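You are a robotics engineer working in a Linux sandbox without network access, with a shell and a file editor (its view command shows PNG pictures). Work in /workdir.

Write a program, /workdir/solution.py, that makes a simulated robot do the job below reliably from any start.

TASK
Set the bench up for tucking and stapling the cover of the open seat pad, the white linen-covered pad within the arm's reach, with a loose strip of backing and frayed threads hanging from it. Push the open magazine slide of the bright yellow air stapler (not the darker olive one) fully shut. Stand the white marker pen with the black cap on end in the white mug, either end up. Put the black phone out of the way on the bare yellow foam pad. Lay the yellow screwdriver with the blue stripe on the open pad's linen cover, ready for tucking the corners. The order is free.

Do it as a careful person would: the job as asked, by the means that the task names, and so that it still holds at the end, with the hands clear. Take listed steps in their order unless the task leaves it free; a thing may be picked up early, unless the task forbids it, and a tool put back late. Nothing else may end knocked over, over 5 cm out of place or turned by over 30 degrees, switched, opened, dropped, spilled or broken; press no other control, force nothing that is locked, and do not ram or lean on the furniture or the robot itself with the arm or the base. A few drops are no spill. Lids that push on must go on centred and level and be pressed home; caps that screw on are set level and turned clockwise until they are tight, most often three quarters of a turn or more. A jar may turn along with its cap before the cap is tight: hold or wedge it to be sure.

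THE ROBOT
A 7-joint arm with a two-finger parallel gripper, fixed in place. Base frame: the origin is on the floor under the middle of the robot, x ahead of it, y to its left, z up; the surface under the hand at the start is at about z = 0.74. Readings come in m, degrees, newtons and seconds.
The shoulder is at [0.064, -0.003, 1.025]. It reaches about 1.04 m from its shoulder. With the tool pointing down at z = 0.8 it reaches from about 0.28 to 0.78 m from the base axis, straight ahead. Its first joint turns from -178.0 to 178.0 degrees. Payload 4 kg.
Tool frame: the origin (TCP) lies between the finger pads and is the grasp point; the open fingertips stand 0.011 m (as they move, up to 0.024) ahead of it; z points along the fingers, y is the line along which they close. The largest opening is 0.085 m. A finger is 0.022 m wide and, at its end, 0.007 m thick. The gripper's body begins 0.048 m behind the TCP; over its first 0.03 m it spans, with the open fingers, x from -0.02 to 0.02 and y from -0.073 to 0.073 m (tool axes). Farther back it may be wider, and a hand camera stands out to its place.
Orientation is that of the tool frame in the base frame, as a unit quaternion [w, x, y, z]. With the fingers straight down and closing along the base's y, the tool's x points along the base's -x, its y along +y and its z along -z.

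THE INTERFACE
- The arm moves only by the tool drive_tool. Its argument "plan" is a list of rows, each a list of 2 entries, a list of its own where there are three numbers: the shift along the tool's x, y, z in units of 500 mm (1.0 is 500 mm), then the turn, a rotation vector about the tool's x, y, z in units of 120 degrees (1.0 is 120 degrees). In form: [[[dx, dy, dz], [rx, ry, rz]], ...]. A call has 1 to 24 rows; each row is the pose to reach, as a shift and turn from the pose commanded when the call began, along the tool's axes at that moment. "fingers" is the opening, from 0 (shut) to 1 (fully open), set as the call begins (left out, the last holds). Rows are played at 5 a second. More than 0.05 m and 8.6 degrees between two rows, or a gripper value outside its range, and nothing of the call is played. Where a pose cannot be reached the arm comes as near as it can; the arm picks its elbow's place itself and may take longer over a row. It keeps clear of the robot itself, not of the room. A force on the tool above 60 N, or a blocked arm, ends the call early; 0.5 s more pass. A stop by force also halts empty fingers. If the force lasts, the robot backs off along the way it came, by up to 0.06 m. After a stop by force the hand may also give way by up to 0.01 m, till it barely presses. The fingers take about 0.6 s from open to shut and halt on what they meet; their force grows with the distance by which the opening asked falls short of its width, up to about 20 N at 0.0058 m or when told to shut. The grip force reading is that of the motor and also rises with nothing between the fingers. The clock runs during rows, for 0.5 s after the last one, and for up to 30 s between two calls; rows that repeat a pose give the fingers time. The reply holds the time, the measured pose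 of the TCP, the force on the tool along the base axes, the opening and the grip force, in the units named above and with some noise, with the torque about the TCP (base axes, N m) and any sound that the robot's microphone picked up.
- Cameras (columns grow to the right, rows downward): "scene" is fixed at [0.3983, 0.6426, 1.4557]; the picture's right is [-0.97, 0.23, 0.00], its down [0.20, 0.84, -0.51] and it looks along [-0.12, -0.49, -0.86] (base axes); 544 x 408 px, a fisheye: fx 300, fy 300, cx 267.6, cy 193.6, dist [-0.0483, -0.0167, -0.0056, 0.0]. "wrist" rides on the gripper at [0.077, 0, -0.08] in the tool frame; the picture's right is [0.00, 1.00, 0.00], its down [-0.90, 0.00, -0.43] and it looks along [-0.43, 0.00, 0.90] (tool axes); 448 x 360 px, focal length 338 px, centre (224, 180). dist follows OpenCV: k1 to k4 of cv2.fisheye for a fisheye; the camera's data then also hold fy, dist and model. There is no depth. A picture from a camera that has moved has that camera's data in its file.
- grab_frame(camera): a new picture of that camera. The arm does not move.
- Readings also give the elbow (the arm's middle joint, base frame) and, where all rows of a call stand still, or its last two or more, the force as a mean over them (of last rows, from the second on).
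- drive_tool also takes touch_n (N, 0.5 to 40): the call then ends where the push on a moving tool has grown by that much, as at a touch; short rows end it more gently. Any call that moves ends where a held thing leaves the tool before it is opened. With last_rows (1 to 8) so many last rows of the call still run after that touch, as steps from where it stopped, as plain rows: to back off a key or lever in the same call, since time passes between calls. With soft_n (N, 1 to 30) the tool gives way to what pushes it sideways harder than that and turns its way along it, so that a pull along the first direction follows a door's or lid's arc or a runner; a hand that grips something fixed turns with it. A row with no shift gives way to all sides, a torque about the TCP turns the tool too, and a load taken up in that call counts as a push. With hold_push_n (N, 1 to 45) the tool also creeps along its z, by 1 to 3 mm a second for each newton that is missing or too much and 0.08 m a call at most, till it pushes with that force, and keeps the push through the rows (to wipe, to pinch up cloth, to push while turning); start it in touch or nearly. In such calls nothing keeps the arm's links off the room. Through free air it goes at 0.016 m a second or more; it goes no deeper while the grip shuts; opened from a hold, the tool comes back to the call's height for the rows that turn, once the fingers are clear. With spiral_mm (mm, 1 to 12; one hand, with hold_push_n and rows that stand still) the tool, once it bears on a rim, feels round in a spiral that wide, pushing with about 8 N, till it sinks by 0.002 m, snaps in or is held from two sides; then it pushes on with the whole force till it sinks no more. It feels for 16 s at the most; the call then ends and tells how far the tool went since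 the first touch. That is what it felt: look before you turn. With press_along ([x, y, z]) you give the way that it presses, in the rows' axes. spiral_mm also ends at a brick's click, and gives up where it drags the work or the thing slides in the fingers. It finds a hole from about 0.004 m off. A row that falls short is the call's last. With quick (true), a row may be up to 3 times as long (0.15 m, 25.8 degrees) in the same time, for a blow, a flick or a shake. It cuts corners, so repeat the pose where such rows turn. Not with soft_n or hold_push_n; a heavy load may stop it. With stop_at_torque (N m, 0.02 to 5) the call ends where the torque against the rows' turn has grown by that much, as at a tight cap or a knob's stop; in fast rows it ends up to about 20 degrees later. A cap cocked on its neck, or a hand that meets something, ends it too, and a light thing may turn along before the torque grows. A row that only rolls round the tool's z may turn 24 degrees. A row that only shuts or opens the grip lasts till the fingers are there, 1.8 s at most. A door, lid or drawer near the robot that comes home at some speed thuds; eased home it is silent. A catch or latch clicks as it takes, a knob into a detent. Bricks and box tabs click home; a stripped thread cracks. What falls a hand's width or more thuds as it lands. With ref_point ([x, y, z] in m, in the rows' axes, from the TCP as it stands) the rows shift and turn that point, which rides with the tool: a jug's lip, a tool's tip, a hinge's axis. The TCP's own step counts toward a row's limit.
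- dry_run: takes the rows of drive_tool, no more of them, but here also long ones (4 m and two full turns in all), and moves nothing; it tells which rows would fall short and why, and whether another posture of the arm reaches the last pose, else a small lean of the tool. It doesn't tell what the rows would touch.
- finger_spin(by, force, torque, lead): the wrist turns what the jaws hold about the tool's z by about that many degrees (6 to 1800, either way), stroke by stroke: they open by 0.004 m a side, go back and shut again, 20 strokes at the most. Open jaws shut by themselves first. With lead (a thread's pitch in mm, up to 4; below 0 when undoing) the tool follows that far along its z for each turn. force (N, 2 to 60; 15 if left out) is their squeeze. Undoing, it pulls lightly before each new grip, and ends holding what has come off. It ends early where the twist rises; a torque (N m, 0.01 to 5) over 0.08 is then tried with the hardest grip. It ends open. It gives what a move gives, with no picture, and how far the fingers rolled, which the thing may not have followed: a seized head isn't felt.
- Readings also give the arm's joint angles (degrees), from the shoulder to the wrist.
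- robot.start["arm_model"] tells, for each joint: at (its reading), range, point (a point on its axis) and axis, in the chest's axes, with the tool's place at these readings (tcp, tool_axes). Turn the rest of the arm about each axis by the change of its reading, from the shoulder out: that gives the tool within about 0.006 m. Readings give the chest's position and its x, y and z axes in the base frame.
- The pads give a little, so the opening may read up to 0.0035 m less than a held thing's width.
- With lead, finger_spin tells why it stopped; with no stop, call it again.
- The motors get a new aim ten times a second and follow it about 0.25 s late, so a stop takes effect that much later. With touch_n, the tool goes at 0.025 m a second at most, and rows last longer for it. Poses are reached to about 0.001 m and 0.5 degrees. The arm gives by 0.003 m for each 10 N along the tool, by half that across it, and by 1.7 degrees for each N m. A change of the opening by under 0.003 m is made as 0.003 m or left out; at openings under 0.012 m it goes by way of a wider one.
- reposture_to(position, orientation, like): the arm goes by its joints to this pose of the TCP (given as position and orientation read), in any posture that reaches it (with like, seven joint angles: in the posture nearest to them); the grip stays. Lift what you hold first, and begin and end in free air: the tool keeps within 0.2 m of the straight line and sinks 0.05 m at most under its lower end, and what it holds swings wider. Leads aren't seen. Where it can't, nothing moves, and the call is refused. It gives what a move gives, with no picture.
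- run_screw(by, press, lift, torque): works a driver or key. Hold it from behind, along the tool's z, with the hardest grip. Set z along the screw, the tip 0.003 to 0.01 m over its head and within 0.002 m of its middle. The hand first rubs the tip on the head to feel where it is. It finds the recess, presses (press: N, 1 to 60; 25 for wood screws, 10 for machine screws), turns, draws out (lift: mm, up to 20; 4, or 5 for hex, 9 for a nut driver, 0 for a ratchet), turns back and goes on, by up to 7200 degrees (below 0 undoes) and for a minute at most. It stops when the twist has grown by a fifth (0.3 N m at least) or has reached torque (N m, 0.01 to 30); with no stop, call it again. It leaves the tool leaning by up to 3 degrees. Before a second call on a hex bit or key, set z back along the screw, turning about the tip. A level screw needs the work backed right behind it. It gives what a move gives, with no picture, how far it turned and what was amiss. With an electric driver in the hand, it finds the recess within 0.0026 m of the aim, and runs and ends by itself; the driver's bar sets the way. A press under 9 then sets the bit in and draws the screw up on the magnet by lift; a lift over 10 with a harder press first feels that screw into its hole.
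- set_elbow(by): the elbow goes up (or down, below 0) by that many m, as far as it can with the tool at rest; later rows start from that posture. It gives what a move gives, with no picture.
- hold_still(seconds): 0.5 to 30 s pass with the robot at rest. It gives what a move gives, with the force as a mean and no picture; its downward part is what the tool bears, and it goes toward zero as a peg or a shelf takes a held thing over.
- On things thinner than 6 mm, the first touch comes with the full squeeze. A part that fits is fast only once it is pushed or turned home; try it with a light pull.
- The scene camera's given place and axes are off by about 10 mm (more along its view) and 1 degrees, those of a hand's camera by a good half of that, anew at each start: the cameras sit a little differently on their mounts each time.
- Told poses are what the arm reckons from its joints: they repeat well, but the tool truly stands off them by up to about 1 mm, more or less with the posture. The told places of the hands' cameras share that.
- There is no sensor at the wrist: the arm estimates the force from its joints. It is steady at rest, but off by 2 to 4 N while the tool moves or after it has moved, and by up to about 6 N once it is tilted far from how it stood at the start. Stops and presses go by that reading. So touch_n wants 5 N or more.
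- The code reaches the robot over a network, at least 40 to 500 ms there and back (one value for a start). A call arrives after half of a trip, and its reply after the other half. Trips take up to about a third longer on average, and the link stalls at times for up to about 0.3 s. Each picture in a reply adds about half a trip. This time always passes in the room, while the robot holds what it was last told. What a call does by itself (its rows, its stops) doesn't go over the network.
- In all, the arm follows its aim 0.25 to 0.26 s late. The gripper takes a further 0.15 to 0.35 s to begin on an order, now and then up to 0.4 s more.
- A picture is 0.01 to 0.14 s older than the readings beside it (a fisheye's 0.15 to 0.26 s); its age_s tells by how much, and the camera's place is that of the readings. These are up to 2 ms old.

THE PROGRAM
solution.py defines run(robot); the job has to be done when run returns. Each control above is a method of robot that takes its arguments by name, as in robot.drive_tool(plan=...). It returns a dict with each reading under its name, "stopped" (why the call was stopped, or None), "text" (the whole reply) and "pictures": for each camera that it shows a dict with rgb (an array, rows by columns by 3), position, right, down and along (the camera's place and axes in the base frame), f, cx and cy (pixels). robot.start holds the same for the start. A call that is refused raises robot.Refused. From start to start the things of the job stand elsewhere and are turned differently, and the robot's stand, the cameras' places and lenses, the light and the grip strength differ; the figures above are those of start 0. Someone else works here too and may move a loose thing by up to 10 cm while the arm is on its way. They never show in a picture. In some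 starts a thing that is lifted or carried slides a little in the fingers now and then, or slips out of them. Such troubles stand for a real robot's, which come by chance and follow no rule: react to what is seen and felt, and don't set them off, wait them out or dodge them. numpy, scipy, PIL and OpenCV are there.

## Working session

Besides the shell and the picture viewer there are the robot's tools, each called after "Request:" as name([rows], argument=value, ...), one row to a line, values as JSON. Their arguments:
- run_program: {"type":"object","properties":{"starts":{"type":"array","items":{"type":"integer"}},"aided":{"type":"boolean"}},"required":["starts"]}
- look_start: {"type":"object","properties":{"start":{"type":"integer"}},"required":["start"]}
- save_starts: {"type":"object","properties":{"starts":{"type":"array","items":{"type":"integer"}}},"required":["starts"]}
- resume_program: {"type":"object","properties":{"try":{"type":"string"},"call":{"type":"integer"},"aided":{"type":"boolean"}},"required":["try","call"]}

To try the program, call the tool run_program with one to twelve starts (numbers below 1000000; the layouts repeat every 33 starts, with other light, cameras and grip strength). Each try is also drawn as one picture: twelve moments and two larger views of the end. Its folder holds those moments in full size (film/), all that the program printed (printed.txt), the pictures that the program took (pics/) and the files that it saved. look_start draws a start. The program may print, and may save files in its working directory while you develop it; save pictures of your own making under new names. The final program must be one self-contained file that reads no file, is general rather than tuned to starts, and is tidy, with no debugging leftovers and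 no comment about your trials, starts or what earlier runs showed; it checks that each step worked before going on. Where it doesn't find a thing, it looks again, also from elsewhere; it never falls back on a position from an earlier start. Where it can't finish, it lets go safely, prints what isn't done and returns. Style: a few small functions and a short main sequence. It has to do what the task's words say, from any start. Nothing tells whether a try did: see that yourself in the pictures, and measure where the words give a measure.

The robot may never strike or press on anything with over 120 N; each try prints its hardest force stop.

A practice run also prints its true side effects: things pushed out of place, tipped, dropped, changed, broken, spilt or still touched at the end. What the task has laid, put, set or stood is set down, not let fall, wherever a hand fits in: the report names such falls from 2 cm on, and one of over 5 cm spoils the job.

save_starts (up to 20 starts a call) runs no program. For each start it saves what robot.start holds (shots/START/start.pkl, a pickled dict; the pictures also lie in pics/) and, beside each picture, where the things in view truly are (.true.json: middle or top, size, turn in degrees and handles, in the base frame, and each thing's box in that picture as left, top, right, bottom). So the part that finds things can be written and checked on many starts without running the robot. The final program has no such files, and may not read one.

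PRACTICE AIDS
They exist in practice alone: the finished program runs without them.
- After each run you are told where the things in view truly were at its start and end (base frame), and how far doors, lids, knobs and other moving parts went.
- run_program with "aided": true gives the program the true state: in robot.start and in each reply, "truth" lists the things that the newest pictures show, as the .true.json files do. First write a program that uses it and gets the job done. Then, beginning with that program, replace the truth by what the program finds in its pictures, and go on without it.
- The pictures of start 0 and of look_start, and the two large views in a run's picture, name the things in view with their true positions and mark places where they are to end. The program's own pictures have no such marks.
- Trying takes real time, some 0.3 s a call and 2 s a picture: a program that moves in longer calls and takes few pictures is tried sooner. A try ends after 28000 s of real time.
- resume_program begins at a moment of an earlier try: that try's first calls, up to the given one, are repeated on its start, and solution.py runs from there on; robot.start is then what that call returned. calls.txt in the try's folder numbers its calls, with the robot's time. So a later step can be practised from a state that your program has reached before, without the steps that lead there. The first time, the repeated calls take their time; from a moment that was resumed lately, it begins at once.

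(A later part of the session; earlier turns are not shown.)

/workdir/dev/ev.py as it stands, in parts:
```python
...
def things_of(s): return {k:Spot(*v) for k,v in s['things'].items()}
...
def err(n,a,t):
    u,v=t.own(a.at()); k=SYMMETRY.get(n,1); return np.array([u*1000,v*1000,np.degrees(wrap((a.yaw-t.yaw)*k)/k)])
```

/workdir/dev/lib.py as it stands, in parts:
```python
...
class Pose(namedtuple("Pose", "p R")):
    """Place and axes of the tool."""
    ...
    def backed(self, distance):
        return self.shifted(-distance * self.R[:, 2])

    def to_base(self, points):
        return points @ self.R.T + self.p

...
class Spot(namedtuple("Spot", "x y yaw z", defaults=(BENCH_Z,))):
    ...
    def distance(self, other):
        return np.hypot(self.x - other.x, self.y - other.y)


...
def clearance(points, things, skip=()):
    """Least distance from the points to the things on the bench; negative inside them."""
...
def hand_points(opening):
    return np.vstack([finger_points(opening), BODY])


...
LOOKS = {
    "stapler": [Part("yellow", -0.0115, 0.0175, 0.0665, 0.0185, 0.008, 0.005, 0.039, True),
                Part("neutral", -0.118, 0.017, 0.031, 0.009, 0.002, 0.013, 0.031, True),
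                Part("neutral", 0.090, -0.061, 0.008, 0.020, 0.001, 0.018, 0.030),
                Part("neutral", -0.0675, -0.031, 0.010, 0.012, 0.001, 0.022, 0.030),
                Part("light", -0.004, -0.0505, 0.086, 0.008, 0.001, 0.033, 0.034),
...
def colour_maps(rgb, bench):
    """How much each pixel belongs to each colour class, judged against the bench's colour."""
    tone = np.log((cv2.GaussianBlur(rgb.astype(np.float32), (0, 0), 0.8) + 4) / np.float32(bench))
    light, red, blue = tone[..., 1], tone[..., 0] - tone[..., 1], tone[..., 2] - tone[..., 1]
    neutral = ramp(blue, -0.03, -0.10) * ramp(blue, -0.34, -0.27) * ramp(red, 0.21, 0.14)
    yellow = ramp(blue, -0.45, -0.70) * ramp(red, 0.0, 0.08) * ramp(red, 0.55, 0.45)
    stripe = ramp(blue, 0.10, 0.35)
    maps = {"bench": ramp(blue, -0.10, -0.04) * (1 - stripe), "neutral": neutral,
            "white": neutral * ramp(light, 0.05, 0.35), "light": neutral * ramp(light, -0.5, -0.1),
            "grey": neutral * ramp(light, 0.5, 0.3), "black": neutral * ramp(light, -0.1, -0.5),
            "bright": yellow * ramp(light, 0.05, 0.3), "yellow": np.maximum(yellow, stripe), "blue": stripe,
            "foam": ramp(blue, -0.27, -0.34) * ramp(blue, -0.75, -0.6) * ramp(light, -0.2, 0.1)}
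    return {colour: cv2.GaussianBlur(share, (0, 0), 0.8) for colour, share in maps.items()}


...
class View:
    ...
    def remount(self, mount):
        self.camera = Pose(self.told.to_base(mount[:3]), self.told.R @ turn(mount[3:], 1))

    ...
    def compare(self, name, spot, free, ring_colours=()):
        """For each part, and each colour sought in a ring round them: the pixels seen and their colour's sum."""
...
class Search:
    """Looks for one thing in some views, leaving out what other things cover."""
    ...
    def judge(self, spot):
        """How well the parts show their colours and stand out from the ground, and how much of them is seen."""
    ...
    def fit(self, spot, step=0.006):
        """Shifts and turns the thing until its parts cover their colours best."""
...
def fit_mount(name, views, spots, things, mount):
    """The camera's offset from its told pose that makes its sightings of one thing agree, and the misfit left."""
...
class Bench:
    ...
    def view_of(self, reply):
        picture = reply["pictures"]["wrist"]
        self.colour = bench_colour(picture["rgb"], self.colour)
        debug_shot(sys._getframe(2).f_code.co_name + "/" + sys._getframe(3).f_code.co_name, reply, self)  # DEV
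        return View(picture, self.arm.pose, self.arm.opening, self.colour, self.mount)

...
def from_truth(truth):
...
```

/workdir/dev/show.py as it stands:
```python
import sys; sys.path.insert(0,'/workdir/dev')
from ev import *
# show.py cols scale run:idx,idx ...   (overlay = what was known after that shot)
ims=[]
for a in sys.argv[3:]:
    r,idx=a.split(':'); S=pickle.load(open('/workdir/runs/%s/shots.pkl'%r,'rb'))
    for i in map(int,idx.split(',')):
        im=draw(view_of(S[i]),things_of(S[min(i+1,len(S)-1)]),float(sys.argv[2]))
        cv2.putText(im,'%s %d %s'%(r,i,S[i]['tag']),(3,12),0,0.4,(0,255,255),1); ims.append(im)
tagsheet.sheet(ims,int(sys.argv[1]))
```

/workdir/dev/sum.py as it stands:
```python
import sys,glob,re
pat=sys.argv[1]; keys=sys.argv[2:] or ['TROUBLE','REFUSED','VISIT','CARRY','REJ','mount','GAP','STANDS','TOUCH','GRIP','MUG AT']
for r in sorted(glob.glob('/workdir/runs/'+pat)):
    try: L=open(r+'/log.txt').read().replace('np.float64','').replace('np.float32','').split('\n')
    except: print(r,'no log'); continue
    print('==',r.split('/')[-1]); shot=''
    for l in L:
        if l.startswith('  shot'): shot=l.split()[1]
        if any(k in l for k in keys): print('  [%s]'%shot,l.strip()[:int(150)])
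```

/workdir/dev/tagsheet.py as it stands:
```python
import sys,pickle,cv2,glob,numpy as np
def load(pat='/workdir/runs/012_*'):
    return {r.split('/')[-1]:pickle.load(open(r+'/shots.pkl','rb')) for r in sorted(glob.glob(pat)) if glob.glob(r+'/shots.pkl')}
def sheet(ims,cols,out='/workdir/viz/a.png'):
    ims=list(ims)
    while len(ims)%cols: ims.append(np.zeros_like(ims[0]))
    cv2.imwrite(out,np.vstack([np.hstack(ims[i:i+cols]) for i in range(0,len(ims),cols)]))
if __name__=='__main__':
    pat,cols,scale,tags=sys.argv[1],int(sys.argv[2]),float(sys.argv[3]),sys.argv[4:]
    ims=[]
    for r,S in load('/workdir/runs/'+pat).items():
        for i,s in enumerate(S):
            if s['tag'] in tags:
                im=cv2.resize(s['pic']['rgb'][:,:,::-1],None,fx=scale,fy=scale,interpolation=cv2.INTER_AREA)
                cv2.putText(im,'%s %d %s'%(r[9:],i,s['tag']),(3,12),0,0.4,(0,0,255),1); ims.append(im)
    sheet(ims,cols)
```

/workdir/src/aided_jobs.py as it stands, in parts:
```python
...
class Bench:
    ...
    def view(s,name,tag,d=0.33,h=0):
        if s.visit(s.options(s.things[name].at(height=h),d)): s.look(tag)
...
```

```bash
cd /workdir; python3 dev/sum.py '016*' REFUSED VISIT CARRY REJ mount STANDS TOUCH 'MUG AT' | cut -c1-130 | awk '!(/REJ/ && /q 0\.[012]/)' | uniq | head -120
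```

```text
== 016_start10
  [12] mount [ 6.57 -2.15  6.53 -0.49  0.33  0.31] [-0.4  0.6  1.2  0.5 -0.5  0.3 -0.2 -0.2 -1.   0.3  0.8  5.7 -0.2 -0.7
  [18] mount [ 6.8  -0.86  2.03 -0.34  0.34  0.47] [-0.7  0.8  0.9  0.1 -0.1 -1.3  0.7 -0.3 -0.1  0.4  0.4  2.7 -0.5 -0.8
  [21] REFUSED 3 [0.004 0.561 1.288] [95. 12.  0. 59. -0. 74.  0.] it found no way there; nothing moved
  [21] REFUSED 2 [0.004 0.561 1.288] [95. 12.  0. 59. -0. 74.  0.] it found no way there; nothing moved
  [25] TOUCH screwdriver True -0.0018
  [25] REFUSED 3 [-0.054  0.594  1.051] [101.  24.  -0.  81.  -0.  50.   0.] it found no way there; nothing moved
  [25] REFUSED 2 [-0.054  0.594  1.051] [101.  24.  -0.  81.  -0.  50.   0.] it found no way there; nothing moved
  [25] REFUSED 1 [-0.04   0.618  1.035] [100.  30.   2.  71.  -2.  59. -27.] it found no way there; nothing moved
  [25] REFUSED 1 [-0.054  0.594  1.051] [101.  24.  -0.  81.  -0.  50.   0.] it found no way there; nothing moved
  [30] TOUCH phone True 0.0026
  [33] STANDS 0.0
  [37] MUG AT [1.   0.51 0.69 1.  ] [ 4383.  4813.  4237. 12298.] Match(quality=(0.5780255266893468), seen=(0.5), spot=Spot(x=(0.6
  [37] TOUCH marker True 0.0006
  [39] STANDS 0.9986529
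  [40] REFUSED 3 [-0.053  0.593  1.051] [101.  23.  -0.  81.  -0.  50.   0.] it found no way there; nothing moved
  [44] STANDS 0.9999984
== 016_start12
  [10] REFUSED 3 [ 0.291 -0.095  1.055] [-52. -19.   0. 125. -26.  66.  77.] it found no way there; nothing moved
  [10] REFUSED 2 [ 0.291 -0.095  1.055] [-52. -19.   0. 125. -26.  66.  77.] it found no way there; nothing moved
  [10] REFUSED 1 [ 0.433 -0.107  1.068] [-34. -11.   1. 127. -41.  37.  58.] it found no way there; nothing moved
  [10] REFUSED 1 [ 0.291 -0.095  1.055] [-52. -19.   0. 125. -26.  66.  77.] it found no way there; nothing moved
  [12] mount [ 1.06  1.5  -2.22 -0.24  0.03  0.22] [-1.3  1.8  1.2  0.1 -0.1 -3.8  1.8 -1.1  1.8  0.3  0.1  0.1 -0.9 -0.7
  [19] TOUCH screwdriver True -0.0012
  [34] STANDS 0.03142875
  [37] CARRY BY JOINTS
  [37] REFUSED 3 [ 0.597 -0.31   1.08 ] [-6. 29.  0. 96. 78. 58. 53.] it found no way there; nothing moved
  [38] MUG AT [0.99 0.61 0.76 1.  ] [ 2363.  3413.  3958. 11303.] Match(quality=(0.5683691084658785), seen=(0.5), spot=Spot(x=(0.6
  [38] TOUCH marker True -0.0007
  [40] STANDS 0.9926897
  [56] STANDS 0.9999426
  [72] STANDS 0.9999985
== 016_start13
  [12] mount [  0.21   2.11 -10.84  -0.3   -0.37   0.37] [ 0.2  0.1  1.3 -0.2 -0.1 -1.1  0.2 -0.4 -0.3  0.1  0.3  0.4 -0.3  0.1
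  [19] TOUCH screwdriver True 0.0082
  [26] sight marker q 0.47 seen 1.00 REJ [ 0.447 -0.354  2.672  0.74 ] err -35.0 1.5 178.1
  [28] TOUCH phone True 0.0008
  [31] STANDS 0.0023539723
  [35] MUG AT [1.   0.67 0.79 1.  ] [4543. 2353. 3299. 9655.] Match(quality=(0.6885026179805436), seen=(0.5), spot=Spot(x=(0.60772
  [35] TOUCH marker True 0.0006
  [37] STANDS 0.9996439
  [42] STANDS 0.9999637
== 016_start16
  [12] mount [-2.   -3.19  2.92  0.67 -0.17  0.3 ] [-0.5  0.6  0.2 -0.1  0.1  0.9  1.1 -0.   1.6  0.2 -0.1  0.1 -0.7 -0.5
  [15] REFUSED 3 [0.054 0.561 1.288] [90. 11.  0. 59. -0. 74.  0.] it found no way there; nothing moved
  [15] REFUSED 2 [0.054 0.561 1.288] [90. 11.  0. 59. -0. 74.  0.] it found no way there; nothing moved
  [19] TOUCH screwdriver True 0.0017
  [24] TOUCH phone True 0.0029
  [27] STANDS 0.20075607
  [31] MUG AT [0.98 0.52 0.09 0.99] [ 7331.  3501.  4007. 11722.] Match(quality=(0.5709137768249829), seen=(0.5), spot=Spot(x=(0.6
  [31] TOUCH marker True -0.0018
  [33] STANDS 0.99999785
  [38] STANDS 0.9999999
== 016_start3
  [12] mount [-1.06 -0.66  5.51  0.21 -0.36  0.39] [ 0.1 -0.2  0.4 -0.2  0.2  0.6 -0.2  0.   0.2  0.2 -0.  -0.3  0.2  0.1
  [15] REFUSED 3 [0.056 0.568 1.288] [90. 13.  0. 58. -0. 74.  0.] it found no way there; nothing moved
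  [15] REFUSED 2 [0.056 0.568 1.288] [90. 13.  0. 58. -0. 74.  0.] it found no way there; nothing moved
  [19] TOUCH screwdriver True -0.0013
  [24] TOUCH phone True 0.0005
  [27] STANDS 0.21418917
  [31] MUG AT [0.98 0.   0.5  1.  ] [ 5086.     0.  4408. 12800.] Match(quality=(0.5863165881768192), seen=(0.5), spot=Spot(x=(0.7
  [31] TOUCH marker True 0.0006
  [33] STANDS 0.9999941
  [38] STANDS 0.99999994
== 016_start8
  [12] mount [-1.77 -2.82  4.67  0.01 -0.03 -0.21] [ 0.2  0.8 -0.9  0.2 -0.1  0.6  0.3 -0.9 -2.1 -0.1 -0.1  1.9 -0.7  0.3
  [19] TOUCH screwdriver True -0.0014
  [24] TOUCH phone True 0.0007
  [27] STANDS 0.47171983
  [31] MUG AT [0.99 0.   0.61 1.  ] [ 3716.     0.  4401. 12392.] Match(quality=(0.24529937578217142), seen=(0.5), spot=Spot(x=(0.
  [31] TOUCH marker True -0.0011
  [33] STANDS 1.0
  [38] STANDS 1.0
```

```bash
cd /workdir && grep -v "^   t=" runs/016_start12/log.txt | sed 's/np.float64//g; s/np.float32//g' | cut -c1-200 | sed -n '/shot 21 /,/shot 28 /p'; echo; sed -n '/shot 23 /,/shot 29 /p' runs/016_start13/log.txt | cut -c1-170; python3 dev/show.py 3 1.3 016_start12:22,23,24 016_start13:23,24,25
```

```text
  shot 21 look_at/locate
    sight foam q 0.94 seen 0.56 ok [ 0.98  -0.142 -0.09   0.74 ] err -7.9 -0.2 -1.1
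  shot 22 look_at/locate
    sight phone q 0.83 seen 1.00 ok [ 0.45  -0.212  2.991  0.74 ] err 0.3 0.2 0.4
plan phone [array([0.882, 0.   , 0.   ]), array([35.,  0.]), array([ -22.,   64.,    0.,   45.,    8.,  105., -167.]), array([ 0.924, -0.089,  0.814]), array([-5., 69., -0., 39.,  3., 38., -5.])] 2.27
  shot 23 reach_round/pick
    sight phone q 0.70 seen 1.00 ok [ 0.448 -0.212  3.003  0.74 ] err 1.7 0.0 1.0
  shot 24 reach_round/pick
    sight phone q 0.57 seen 0.98 ok [ 0.433 -0.209  2.991  0.74 ] err 17.7 -0.2 0.4
TROUBLE phone the phone has moved
  shot 25 look_at/locate
    sight foam q 0.94 seen 0.56 ok [ 0.981 -0.141 -0.079  0.74 ] err -9.5 0.8 -0.5
  shot 26 look_at/locate
    sight phone q 0.83 seen 1.00 ok [ 0.449 -0.212  2.993  0.74 ] err 0.8 0.5 0.5
plan phone [array([0.88, 0.  , 0.  ]), array([35.,  0.]), array([ -22.,   64.,    0.,   46.,    8.,  104., -167.]), array([ 0.926, -0.076,  0.814]), array([-4., 69., -0., 38.,  4., 38., -7.])] 2.28
  shot 27 reach_round/pick
    sight phone q 0.70 seen 1.00 ok [ 0.449 -0.212  3.002  0.74 ] err 1.4 -0.1 1.0
  shot 28 reach_round/pick

  shot 23 reach_round/pick
    sight phone q 0.96 seen 1.00 ok [ 0.482 -0.15   2.977  0.74 ] err -0.3 -0.1 0.6
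   t=221.4 [0.5364, -0.1592, 0.8533] F [-2.4, -0.9, -0.4] w 0.0851 [-14, 60, 8, 52, -2, 98, -170]   
   t=224.8 [0.5014, -0.153, 0.7928] F [-1.3, -0.2, -0.5] w 0.0851 [-10, 60, 15, 66, -7, 85, -166]   
  shot 24 reach_round/pick
  TRUE MOVE phone [ 0.482 -0.15   2.967  0.74 ] [ 0.47  -0.208  3.002  0.74 ]
    sight phone q 0.96 seen 0.60 ok [ 0.471 -0.208  2.988  0.74 ] err -0.7 -0.4 -0.8
   t=228.7 [0.5017, -0.1533, 0.793] F [-1.3, -0.1, -0.4] w 0.0851 [-10, 60, 15, 66, -7, 85, -166]   
   t=230.1 [0.5164, -0.1557, 0.8184] F [-0.7, 0.2, -1.6] w 0.0851 [-10, 59, 15, 61, -7, 91, -166]   
   t=231.2 [0.5555, -0.1626, 0.8876] F [-1.1, -0.2, -0.8] w 0.0851 [-11, 61, 16, 43, -8, 107, -167]   
TROUBLE phone the phone has moved
   t=232.6 [0.5712, -0.1649, 0.9797] F [-1.0, -0.2, -1.7] w 0.0851 [-11, 51, 17, 43, -8, 107, -166]   
   t=241.8 [0.7313, -0.0671, 1.2689] F [-0.9, -0.8, -0.4] w 0.0851 [-6, 24, 0, 48, 0, 67, 0]   
  shot 25 look_at/locate
    sight foam q 0.94 seen 0.50 ok [ 0.978 -0.091  1.497  0.74 ] err -8.7 -2.5 -0.2
   t=248.7 [0.4113, -0.1781, 0.9783] F [0.5, -0.9, 0.2] w 0.0851 [-23, 0, 4, 128, -1, 25, 2]   
   t=249.4 [0.4104, -0.1774, 0.9645] F [0.2, -0.9, 0.3] w 0.0851 [-23, 2, 4, 128, -2, 24, 2]   
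  shot 26 look_at/locate
    sight phone q 0.95 seen 1.00 ok [ 0.469 -0.208  3.014  0.74 ] err 0.9 -0.2 0.7
    sight marker q 0.47 seen 1.00 REJ [ 0.447 -0.354  2.672  0.74 ] err -35.0 1.5 178.1
plan phone [array([1.731, 0.   , 1.   ]), array([30.,  0.]), array([-42.,  22.,   0., 137.,  76., -17., -44.]), array([ 0.908, -0.074,  0.814]), array([-5., 69., -0., 36.
   t=261.6 [0.4395, -0.2232, 0.9847] F [-0.1, -0.8, -0.3] w 0.0851 [-41, 4, 1, 137, 74, -17, -43]   
   t=263.1 [0.4147, -0.2006, 0.8531] F [-0.9, -1.6, 0.3] w 0.0851 [-41, 22, 1, 137, 75, -18, -44]   
  shot 27 reach_round/pick
    sight phone q 0.96 seen 1.00 ok [ 0.47  -0.208  2.993  0.74 ] err 0.5 -0.2 -0.5
   t=266.4 [0.4151, -0.1996, 0.853] F [-0.6, -1.4, -0.2] w 0.0851 [-40, 22, 2, 137, 73, -17, -43]   
   t=269.8 [0.4505, -0.2047, 0.7924] F [-1.0, -0.6, 0.1] w 0.0851 [-30, 35, 11, 135, 52, -26, -25]   
  shot 28 reach_round/pick
    sight phone q 0.97 seen 0.59 ok [ 0.468 -0.207  2.999  0.74 ] err 1.7 -0.4 -0.2
   t=272.9 [0.4492, -0.2042, 0.7926] F [-0.8, -0.5, -0.1] w 0.0851 [-30, 35, 11, 135, 52, -26, -25]   
   t=275.2 [0.4692, -0.2076, 0.7579] F [0.0, 0.1, 0.3] w 0.0851 [-27, 42, 13, 132, 46, -30, -21]   
   t=277.4 [0.4688, -0.2075, 0.7581] F [0.6, -0.2, -0.5] w 0.0799 [-27, 42, 13, 132, 46, -30, -21]   
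GRIP phone 0.0799
   t=278.6 [0.4684, -0.2078, 0.778] F [-0.1, -0.5, -2.8] w 0.0799 [-28, 38, 11, 132, 49, -26, -24]   
dry every row is in reach
   t=283.8 [0.6072, -0.2818, 0.8804] F [-0.4, -0.2, -1.7] w 0.0799 [-12, 35, 23, 104, 124, -15, -109]   
   t=288.4 [0.7717, -0.258, 0.8519] F [-1.2, -0.7, -1.2] w 0.0799 [4, 56, 42, 75, 130, -29, -139]   
   t=292.9 [0.8889, -0.1211, 0.8362] F [-0.3, 0.1, -2.5] w 0.0799 [7, 69, 45, 44, 132, -47, -164]   
   t=294.7 [0.9072, -0.0741, 0.8318] F [-1.5, 0.1, -2.0] w 0.0799 [7, 72, 45, 37, 131, -52, -167]   
   t=296.8 [0.9078, -0.0736, 0.8143] F [-1.4, -1.3, 0.2] w 0.0799 [8, 73, 45, 39, 130, -49, -166] NOT ARRIVED 0.0255 0.6 stopped in row 7: the force on the tool changed b
   t=297.7 [0.9074, -0.0743, 0.8202] F [-0.7, -0.7, -2.4] w 0.0799 [7, 73, 45, 37, 130, -51, -167]   
   t=299.1 [0.9082, -0.0743, 0.8146] F [-2.2, -0.4, -0.8] w 0.0799 [7, 73, 45, 37, 130, -50, -166] NOT ARRIVED 0.0258 0.2 stopped in row 4: the force on the tool changed 
TOUCH phone True 0.0008
   t=301.2 [0.9072, -0.0744, 0.8143] F [-0.8, -0.6, -0.7] w 0.0851 [7, 73, 45, 37, 130, -51, -166]   
   t=302.6 [0.8927, -0.0727, 0.8398] F [-0.2, -0.8, -0.8] w 0.0851 [9, 69, 45, 42, 129, -51, -164]   
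   t=303.9 [0.8536, -0.0671, 0.9096] F [-0.9, -1.5, -0.4] w 0.0851 [13, 60, 47, 53, 130, -52, -160]   
   t=305.1 [0.8625, -0.0656, 0.9895] F [-0.2, -0.8, -0.5] w 0.0851 [12, 54, 47, 52, 130, -53, -161]   
   t=314.5 [0.8204, -0.0665, 1.0139] F [-0.3, 0.0, -0.6] w 0.0851 [-5, 44, 0, 54, 0, 51, 0]   
  shot 29 look_at/locate
```

View /workdir/viz/a.png

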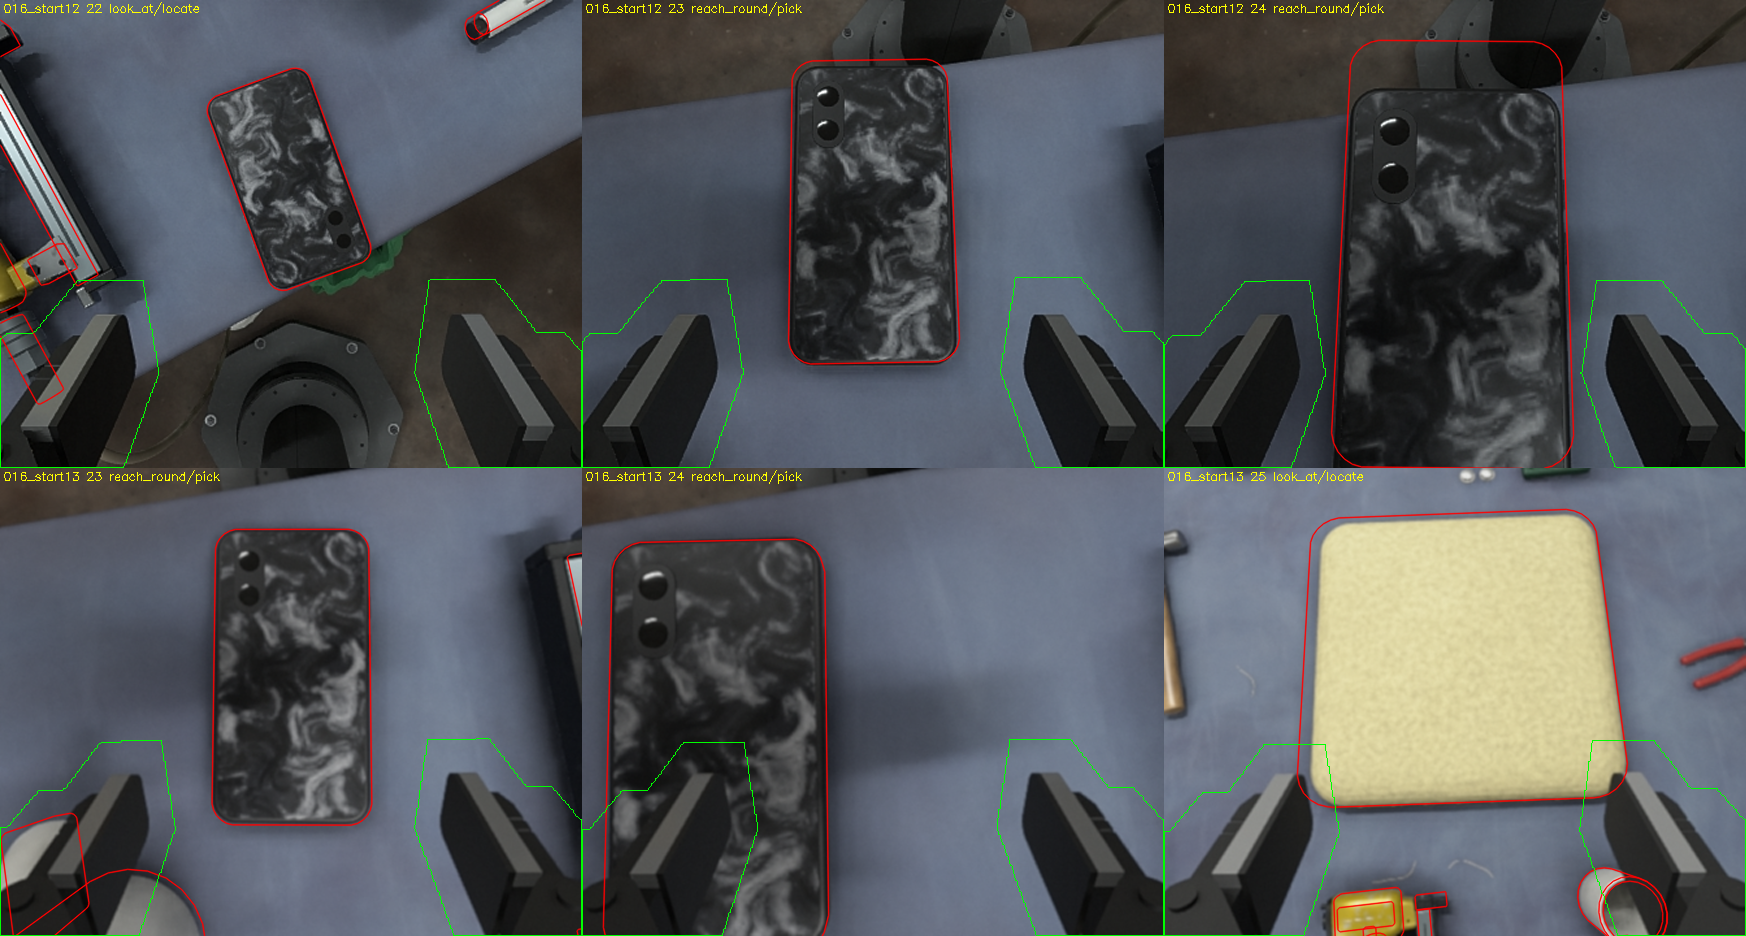

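```bash
cd /workdir && python3 - <<'EOF'
import sys; sys.path.insert(0,'/workdir/dev')
from ev import *
S=pickle.load(open('/workdir/runs/016_start13/shots.pkl','rb'))
for i,s in enumerate(S):
    th=from_truth(s['truth'])
    if 'mug' in th and i>18: print(i,s['tag'],np.round(th['mug'],4).tolist(), 'known',np.round(s['things']['mug'],4).tolist())
T=things_of(S[24]); 
for i in (23,24,27,28):
    T=things_of(S[i]); print(i,'clearance to mug',clearance(Pose(*S[i]['pose']).to_base(hand_points(0.085)),{'mug':T['mug']}), clearance(Pose(*S[i]['pose']).backed(-0.04).to_base(hand_points(0.085)),{'mug':T['mug']}))
EOF
sed -n '/shot 35 /,/shot 38 /p' runs/016_start12/log.txt | cut -c1-260; grep -n "calls\|" runs/016_start12/calls.txt | grep dry_run | cut -c1-100
```

```text
19 reach_round/pick [0.607, -0.255, 3.1416, 0.74] known [0.6063, -0.2543, 3.1568, 0.74]
20 look_at/locate [0.607, -0.255, 3.1416, 0.74] known [0.6063, -0.2543, 3.1568, 0.74]
21 look_at/locate [0.607, -0.255, 3.1416, 0.74] known [0.6063, -0.2543, 3.1568, 0.74]
22 look_at/locate [0.607, -0.255, 3.1416, 0.74] known [0.6063, -0.2543, 3.1568, 0.74]
23 reach_round/pick [0.607, -0.255, 3.1416, 0.74] known [0.6063, -0.2543, 3.1568, 0.74]
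24 reach_round/pick [0.607, -0.255, 3.1416, 0.74] known [0.6063, -0.2543, 3.1568, 0.74]
25 look_at/locate [0.607, -0.255, 3.1416, 0.74] known [0.6063, -0.2543, 3.1568, 0.74]
26 look_at/locate [0.607, -0.255, 3.1416, 0.74] known [0.6063, -0.2543, 3.1568, 0.74]
27 reach_round/pick [0.607, -0.255, 3.1416, 0.74] known [0.6063, -0.2543, 3.1568, 0.74]
28 reach_round/pick [0.607, -0.255, 3.1416, 0.74] known [0.6063, -0.2543, 3.1568, 0.74]
29 look_at/locate [0.607, -0.2567, -3.0718, 0.74] known [0.6063, -0.2543, 3.1568, 0.74]
30 look_at/locate [0.607, -0.2567, -3.0718, 0.74] known [0.6063, -0.2543, 3.1568, 0.74]
31 look_at/move [0.607, -0.2567, -3.0718, 0.74] known [0.6076, -0.2553, 3.2105, 0.74]
32 look_at/locate [0.607, -0.2567, -3.0718, 0.74] known [0.6076, -0.2553, 3.2105, 0.74]
33 reach_round/pick [0.607, -0.2567, -3.0718, 0.74] known [0.6076, -0.2553, 3.2105, 0.74]
34 reach_round/pick [0.607, -0.2567, -3.0718, 0.74] known [0.6076, -0.2553, 3.2105, 0.74]
35 enter_mug/deliver [0.607, -0.2567, -3.0718, 0.74] known [0.6076, -0.2553, 3.2105, 0.74]
36 look_at/locate [0.607, -0.2567, -3.0718, 0.74] known [0.6076, -0.2553, 3.2105, 0.74]
37 look_at/is_done [0.607, -0.2567, -3.0718, 0.74] known [0.6079, -0.2555, 3.215, 0.74]
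38 look_at/locate [0.607, -0.2567, -3.0718, 0.74] known [0.6079, -0.2555, 3.215, 0.74]
39 look_at/locate [0.607, -0.2567, -3.0718, 0.74] known [0.6079, -0.2555, 3.215, 0.74]
40 look_at/locate [0.607, -0.2567, -3.0718, 0.74] known [0.6079, -0.2555, 3.215, 0.74]
41 look_at/locate [0.607, -0.2567, -3.0718, 0.74] known [0.6079, -0.2555, 3.215, 0.74]
42 look_at/is_done [0.607, -0.2567, -3.0718, 0.74] known [0.6077, -0.2562, 3.1899, 0.74]
23 clearance to mug 0.03965860068938654 0.018480480152563088
24 clearance to mug 0.015792529190729463 0.019145185669923126
27 clearance to mug 0.10711447052852903 0.08506212382206914
28 clearance to mug 0.07054942566408814 0.04405508564096626
  shot 35 look_at/locate
    sight marker q 0.80 seen 1.00 ok [ 0.481 -0.451  4.73   0.74 ] err 0.7 0.9 -1.0
plan marker [array([ 0.2  , -0.043,  0.   ]), array([30.,  0.]), array([ -25.,   36.,   -0.,  102.,   47.,   38., -101.]), array([ 0.583, -0.336,  0.865]), array([-58.,  42.,   0.,  91., -73.,  63., -54.])] 1.24
   t=444.8 [0.436, -0.4017, 0.9843] F [0.8, -1.8, 0.4] w 0.0853 [-46, 19, 1, 102, 0, 31, 0]   
   t=451.0 [0.5002, -0.3543, 0.986] F [0.8, -0.7, 0.0] w 0.0853 [-23, 23, 2, 102, 45, 38, -100]   
   t=453.1 [0.4789, -0.345, 0.8631] F [1.2, -0.9, 1.0] w 0.0853 [-24, 36, 2, 102, 45, 38, -100]   
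  shot 36 reach_round/pick
    sight marker q 0.86 seen 0.85 ok [ 0.48  -0.45   4.727  0.74 ] err 0.3 0.4 -1.1
   t=458.2 [0.4786, -0.3451, 0.8639] F [2.0, 0.6, 0.1] w 0.0385 [-24, 36, 2, 102, 46, 37, -100]   
   t=462.4 [0.4796, -0.3799, 0.8028] F [1.8, 1.1, 0.7] w 0.0385 [-24, 44, 6, 101, 49, 29, -103]   
  shot 37 reach_round/pick
    sight marker q 0.88 seen 0.83 ok [ 0.48  -0.451  4.728  0.74 ] err 0.5 0.3 -1.1
   t=467.0 [0.4797, -0.3796, 0.8029] F [1.8, 1.2, 0.7] w 0.0385 [-24, 44, 6, 101, 49, 29, -103]   
   t=469.8 [0.4794, -0.4003, 0.7682] F [0.8, 0.3, 0.7] w 0.0385 [-25, 49, 9, 99, 50, 25, -104]   
   t=472.3 [0.4794, -0.4002, 0.7683] F [1.0, 0.3, 0.7] w 0.0168 [-25, 49, 9, 99, 50, 24, -104]   
GRIP marker 0.0168
   t=474.0 [0.4789, -0.4001, 0.7886] F [1.6, -0.3, -1.7] w 0.0168 [-26, 46, 7, 99, 49, 27, -102]   
dry would fall short: row 18, 19 (row 18: joint 7 at its end (1 is at the shoulder); short by 0.0 m and 19.0 degrees; another posture of the arm reaches the last pose)
CARRY BY JOINTS
   t=476.0 [0.4791, -0.3996, 0.8186] F [0.6, -1.2, -1.5] w 0.0168 [-28, 43, 4, 98, 48, 31, -98]   
   t=478.6 [0.5114, -0.4175, 1.0534] F [0.6, 0.6, -1.4] w 0.0168 [-27, 20, 5, 98, 47, 31, -98]   
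REFUSED 3 [ 0.597 -0.31   1.08 ] [-6. 29.  0. 96. 78. 58. 53.] it found no way there; nothing moved
   t=485.1 [0.5459, -0.3667, 1.0477] F [-0.2, -1.4, -0.3] w 0.0168 [-17, 24, 2, 97, 63, 45, -23]   
   t=490.6 [0.5972, -0.3103, 1.0797] F [0.0, -0.8, -0.5] w 0.0168 [-6, 29, -1, 96, 78, 59, 53]   
   t=492.4 [0.5977, -0.3102, 0.9709] F [1.2, -0.4, 1.6] w 0.0168 [-6, 39, 0, 96, 79, 58, 52]   
   t=496.4 [0.5971, -0.3105, 0.9143] F [0.3, 0.5, 1.1] w 0.0168 [-5, 45, 1, 98, 83, 56, 44]   
  shot 38 enter_mug/deliver
37:37 92.3 s dry_run
39:39 95.3 s dry_run
87:87 203.4 s dry_run
183:183 474.6 s dry_run
```

```bash
cd /workdir && cat > /tmp/t8.py <<'EOF'
import sys; sys.path.insert(0,'/workdir/dev')
from ev import *
import lib
def mk(w):
    def overlap(self, spot):
        table = sum(view.compare(self.name, spot, free, (LOOKS[self.name][0].colour,)) for view, free in self.views)
        count,total=table[:-1].T
        return (total - 0.5 * count).sum() - w*table[-1,1]
    return overlap
R=tagsheet.load('/workdir/runs/016*')
for w in (0,0.5,1.0):
    Search.overlap=mk(w); E={}; t0=time.time()
    for r,S in R.items():
        cal=[s for s in S if s['tag']=='look_at/calibrate'][:5]; V=[view_of(s) for s in cal]
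        T=things_of(cal[-1]); mount,mis=fit_mount('phone',V,[T['phone']]*len(V),T,np.zeros(6))
        print(w,r,(mount*([1000]*3+[57.3]*3)),'%.1f'%mis)
        for s in S[:36]:
            if s['tag'] not in ('reach_round/pick','look_at/locate'): continue
            v=view_of(s); v.remount(mount); th=from_truth(s['truth']); T=things_of(s)
            for n in ('phone','marker','screwdriver','mug','stapler'):
                if n in th and n in T and T[n].distance(th[n])<0.02 and T[n].z<0.75:
                    se=Search(n,[v],T)
                    if se.judge(T[n]).seen>0.8: E.setdefault(n,[]).append(err(n,se.fit(T[n]).spot,th[n]))
    for n,e in E.items(): e=np.array(e); print('   ',n,len(e),'mean',e.mean(0),'sd',e.std(0),'max',np.abs(e).max(0))
    print(time.time()-t0)
EOF
python3 /tmp/t8.py
```

```text
0 016_start10 [ 6.46 -2.62  5.6  -0.6   0.41  0.35] 4.5
0 016_start12 [-3.04  5.23 49.92 -0.08  1.17  1.56] 52.4
0 016_start13 [ -0.73   2.14 -10.48  -0.29  -0.19   0.25] 1.5
0 016_start16 [-1.27 -3.86 -1.2   0.47 -0.31  0.12] 2.9
0 016_start3 [-0.43 -0.64  4.9   0.2  -0.48  0.55] 0.8
0 016_start8 [-1.98 -2.31  4.19  0.16  0.04 -0.43] 2.0
    phone 27 mean [ 7.17 -2.12 -0.99] sd [19.9   4.62  4.1 ] max [101.64  16.5   20.15]
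    stapler 13 mean [-1.52  0.72 -0.04] sd [0.8  0.64 0.17] max [2.39 1.78 0.35]
    screwdriver 18 mean [-2.   -0.48 -0.11] sd [3.99 1.52 0.33] max [18.02  6.34  1.06]
    marker 23 mean [-1.04  0.77 -0.66] sd [2.06 1.96 0.91] max [6.58 6.38 3.75]
    mug 10 mean [-1.03  1.02 -0.91] sd [2.98 1.48 1.11] max [9.78 3.93 2.52]
5.886477470397949
0.5 016_start10 [ 6.16 -3.42  7.33 -0.7   0.44  0.25] 4.8
0.5 016_start12 [-0.24  0.44 -0.35 -0.46  0.2   0.47] 3.1
0.5 016_start13 [  0.85   1.92 -13.63  -0.36  -0.55   0.36] 2.9
0.5 016_start16 [-2.51 -3.13 -0.81  0.7  -0.12  0.2 ] 4.0
0.5 016_start3 [-0.3  -0.24  5.99  0.32 -0.52  0.56] 1.2
0.5 016_start8 [-1.94 -2.76  4.14  0.05 -0.01 -0.32] 1.5
    phone 27 mean [0.28 0.13 0.11] sd [1.55 0.62 0.63] max [2.36 1.44 1.6 ]
    stapler 15 mean [-1.58  0.81 -0.11] sd [1.07 0.65 0.19] max [2.62 1.83 0.46]
    screwdriver 20 mean [-1.08 -0.35 -0.05] sd [0.97 0.76 0.33] max [2.55 2.09 1.08]
    marker 24 mean [-0.71  1.03 -0.68] sd [1.72 1.19 0.68] max [4.25 4.17 1.72]
    mug 10 mean [-0.07  0.63 -0.74] sd [0.52 1.25 0.88] max [1.16 2.83 2.81]
5.871111869812012
1.0 016_start10 [ 6.76 -4.54  6.5  -0.93  0.29  0.33] 2.3
1.0 016_start12 [-0.51  0.65 -0.76 -0.41  0.26  0.39] 4.4
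1.0 016_start13 [ -0.24   1.63 -12.81  -0.39  -0.32   0.23] 7.9
1.0 016_start16 [-1.87 -2.52  1.37  0.84 -0.15  0.06] 3.6
1.0 016_start3 [-1.2  -0.9   5.87  0.12 -0.34  0.5 ] 1.3
1.0 016_start8 [-2.22 -2.38  3.96  0.11  0.05 -0.3 ] 2.6
    phone 27 mean [0.17 0.16 0.23] sd [1.64 0.76 0.67] max [2.85 1.59 1.94]
    stapler 15 mean [-1.82  0.66 -0.08] sd [1.14 0.59 0.18] max [3.04 1.63 0.31]
    screwdriver 19 mean [-1.01 -0.24 -0.05] sd [1.05 0.49 0.2 ] max [2.33 1.13 0.45]
    marker 24 mean [-0.66  1.02 -0.56] sd [1.77 1.2  0.63] max [3.5  3.44 1.52]
    mug 10 mean [-0.05  0.44 -0.32] sd [0.49 1.06 0.42] max [1.14 2.37 0.93]
5.682199239730835
```

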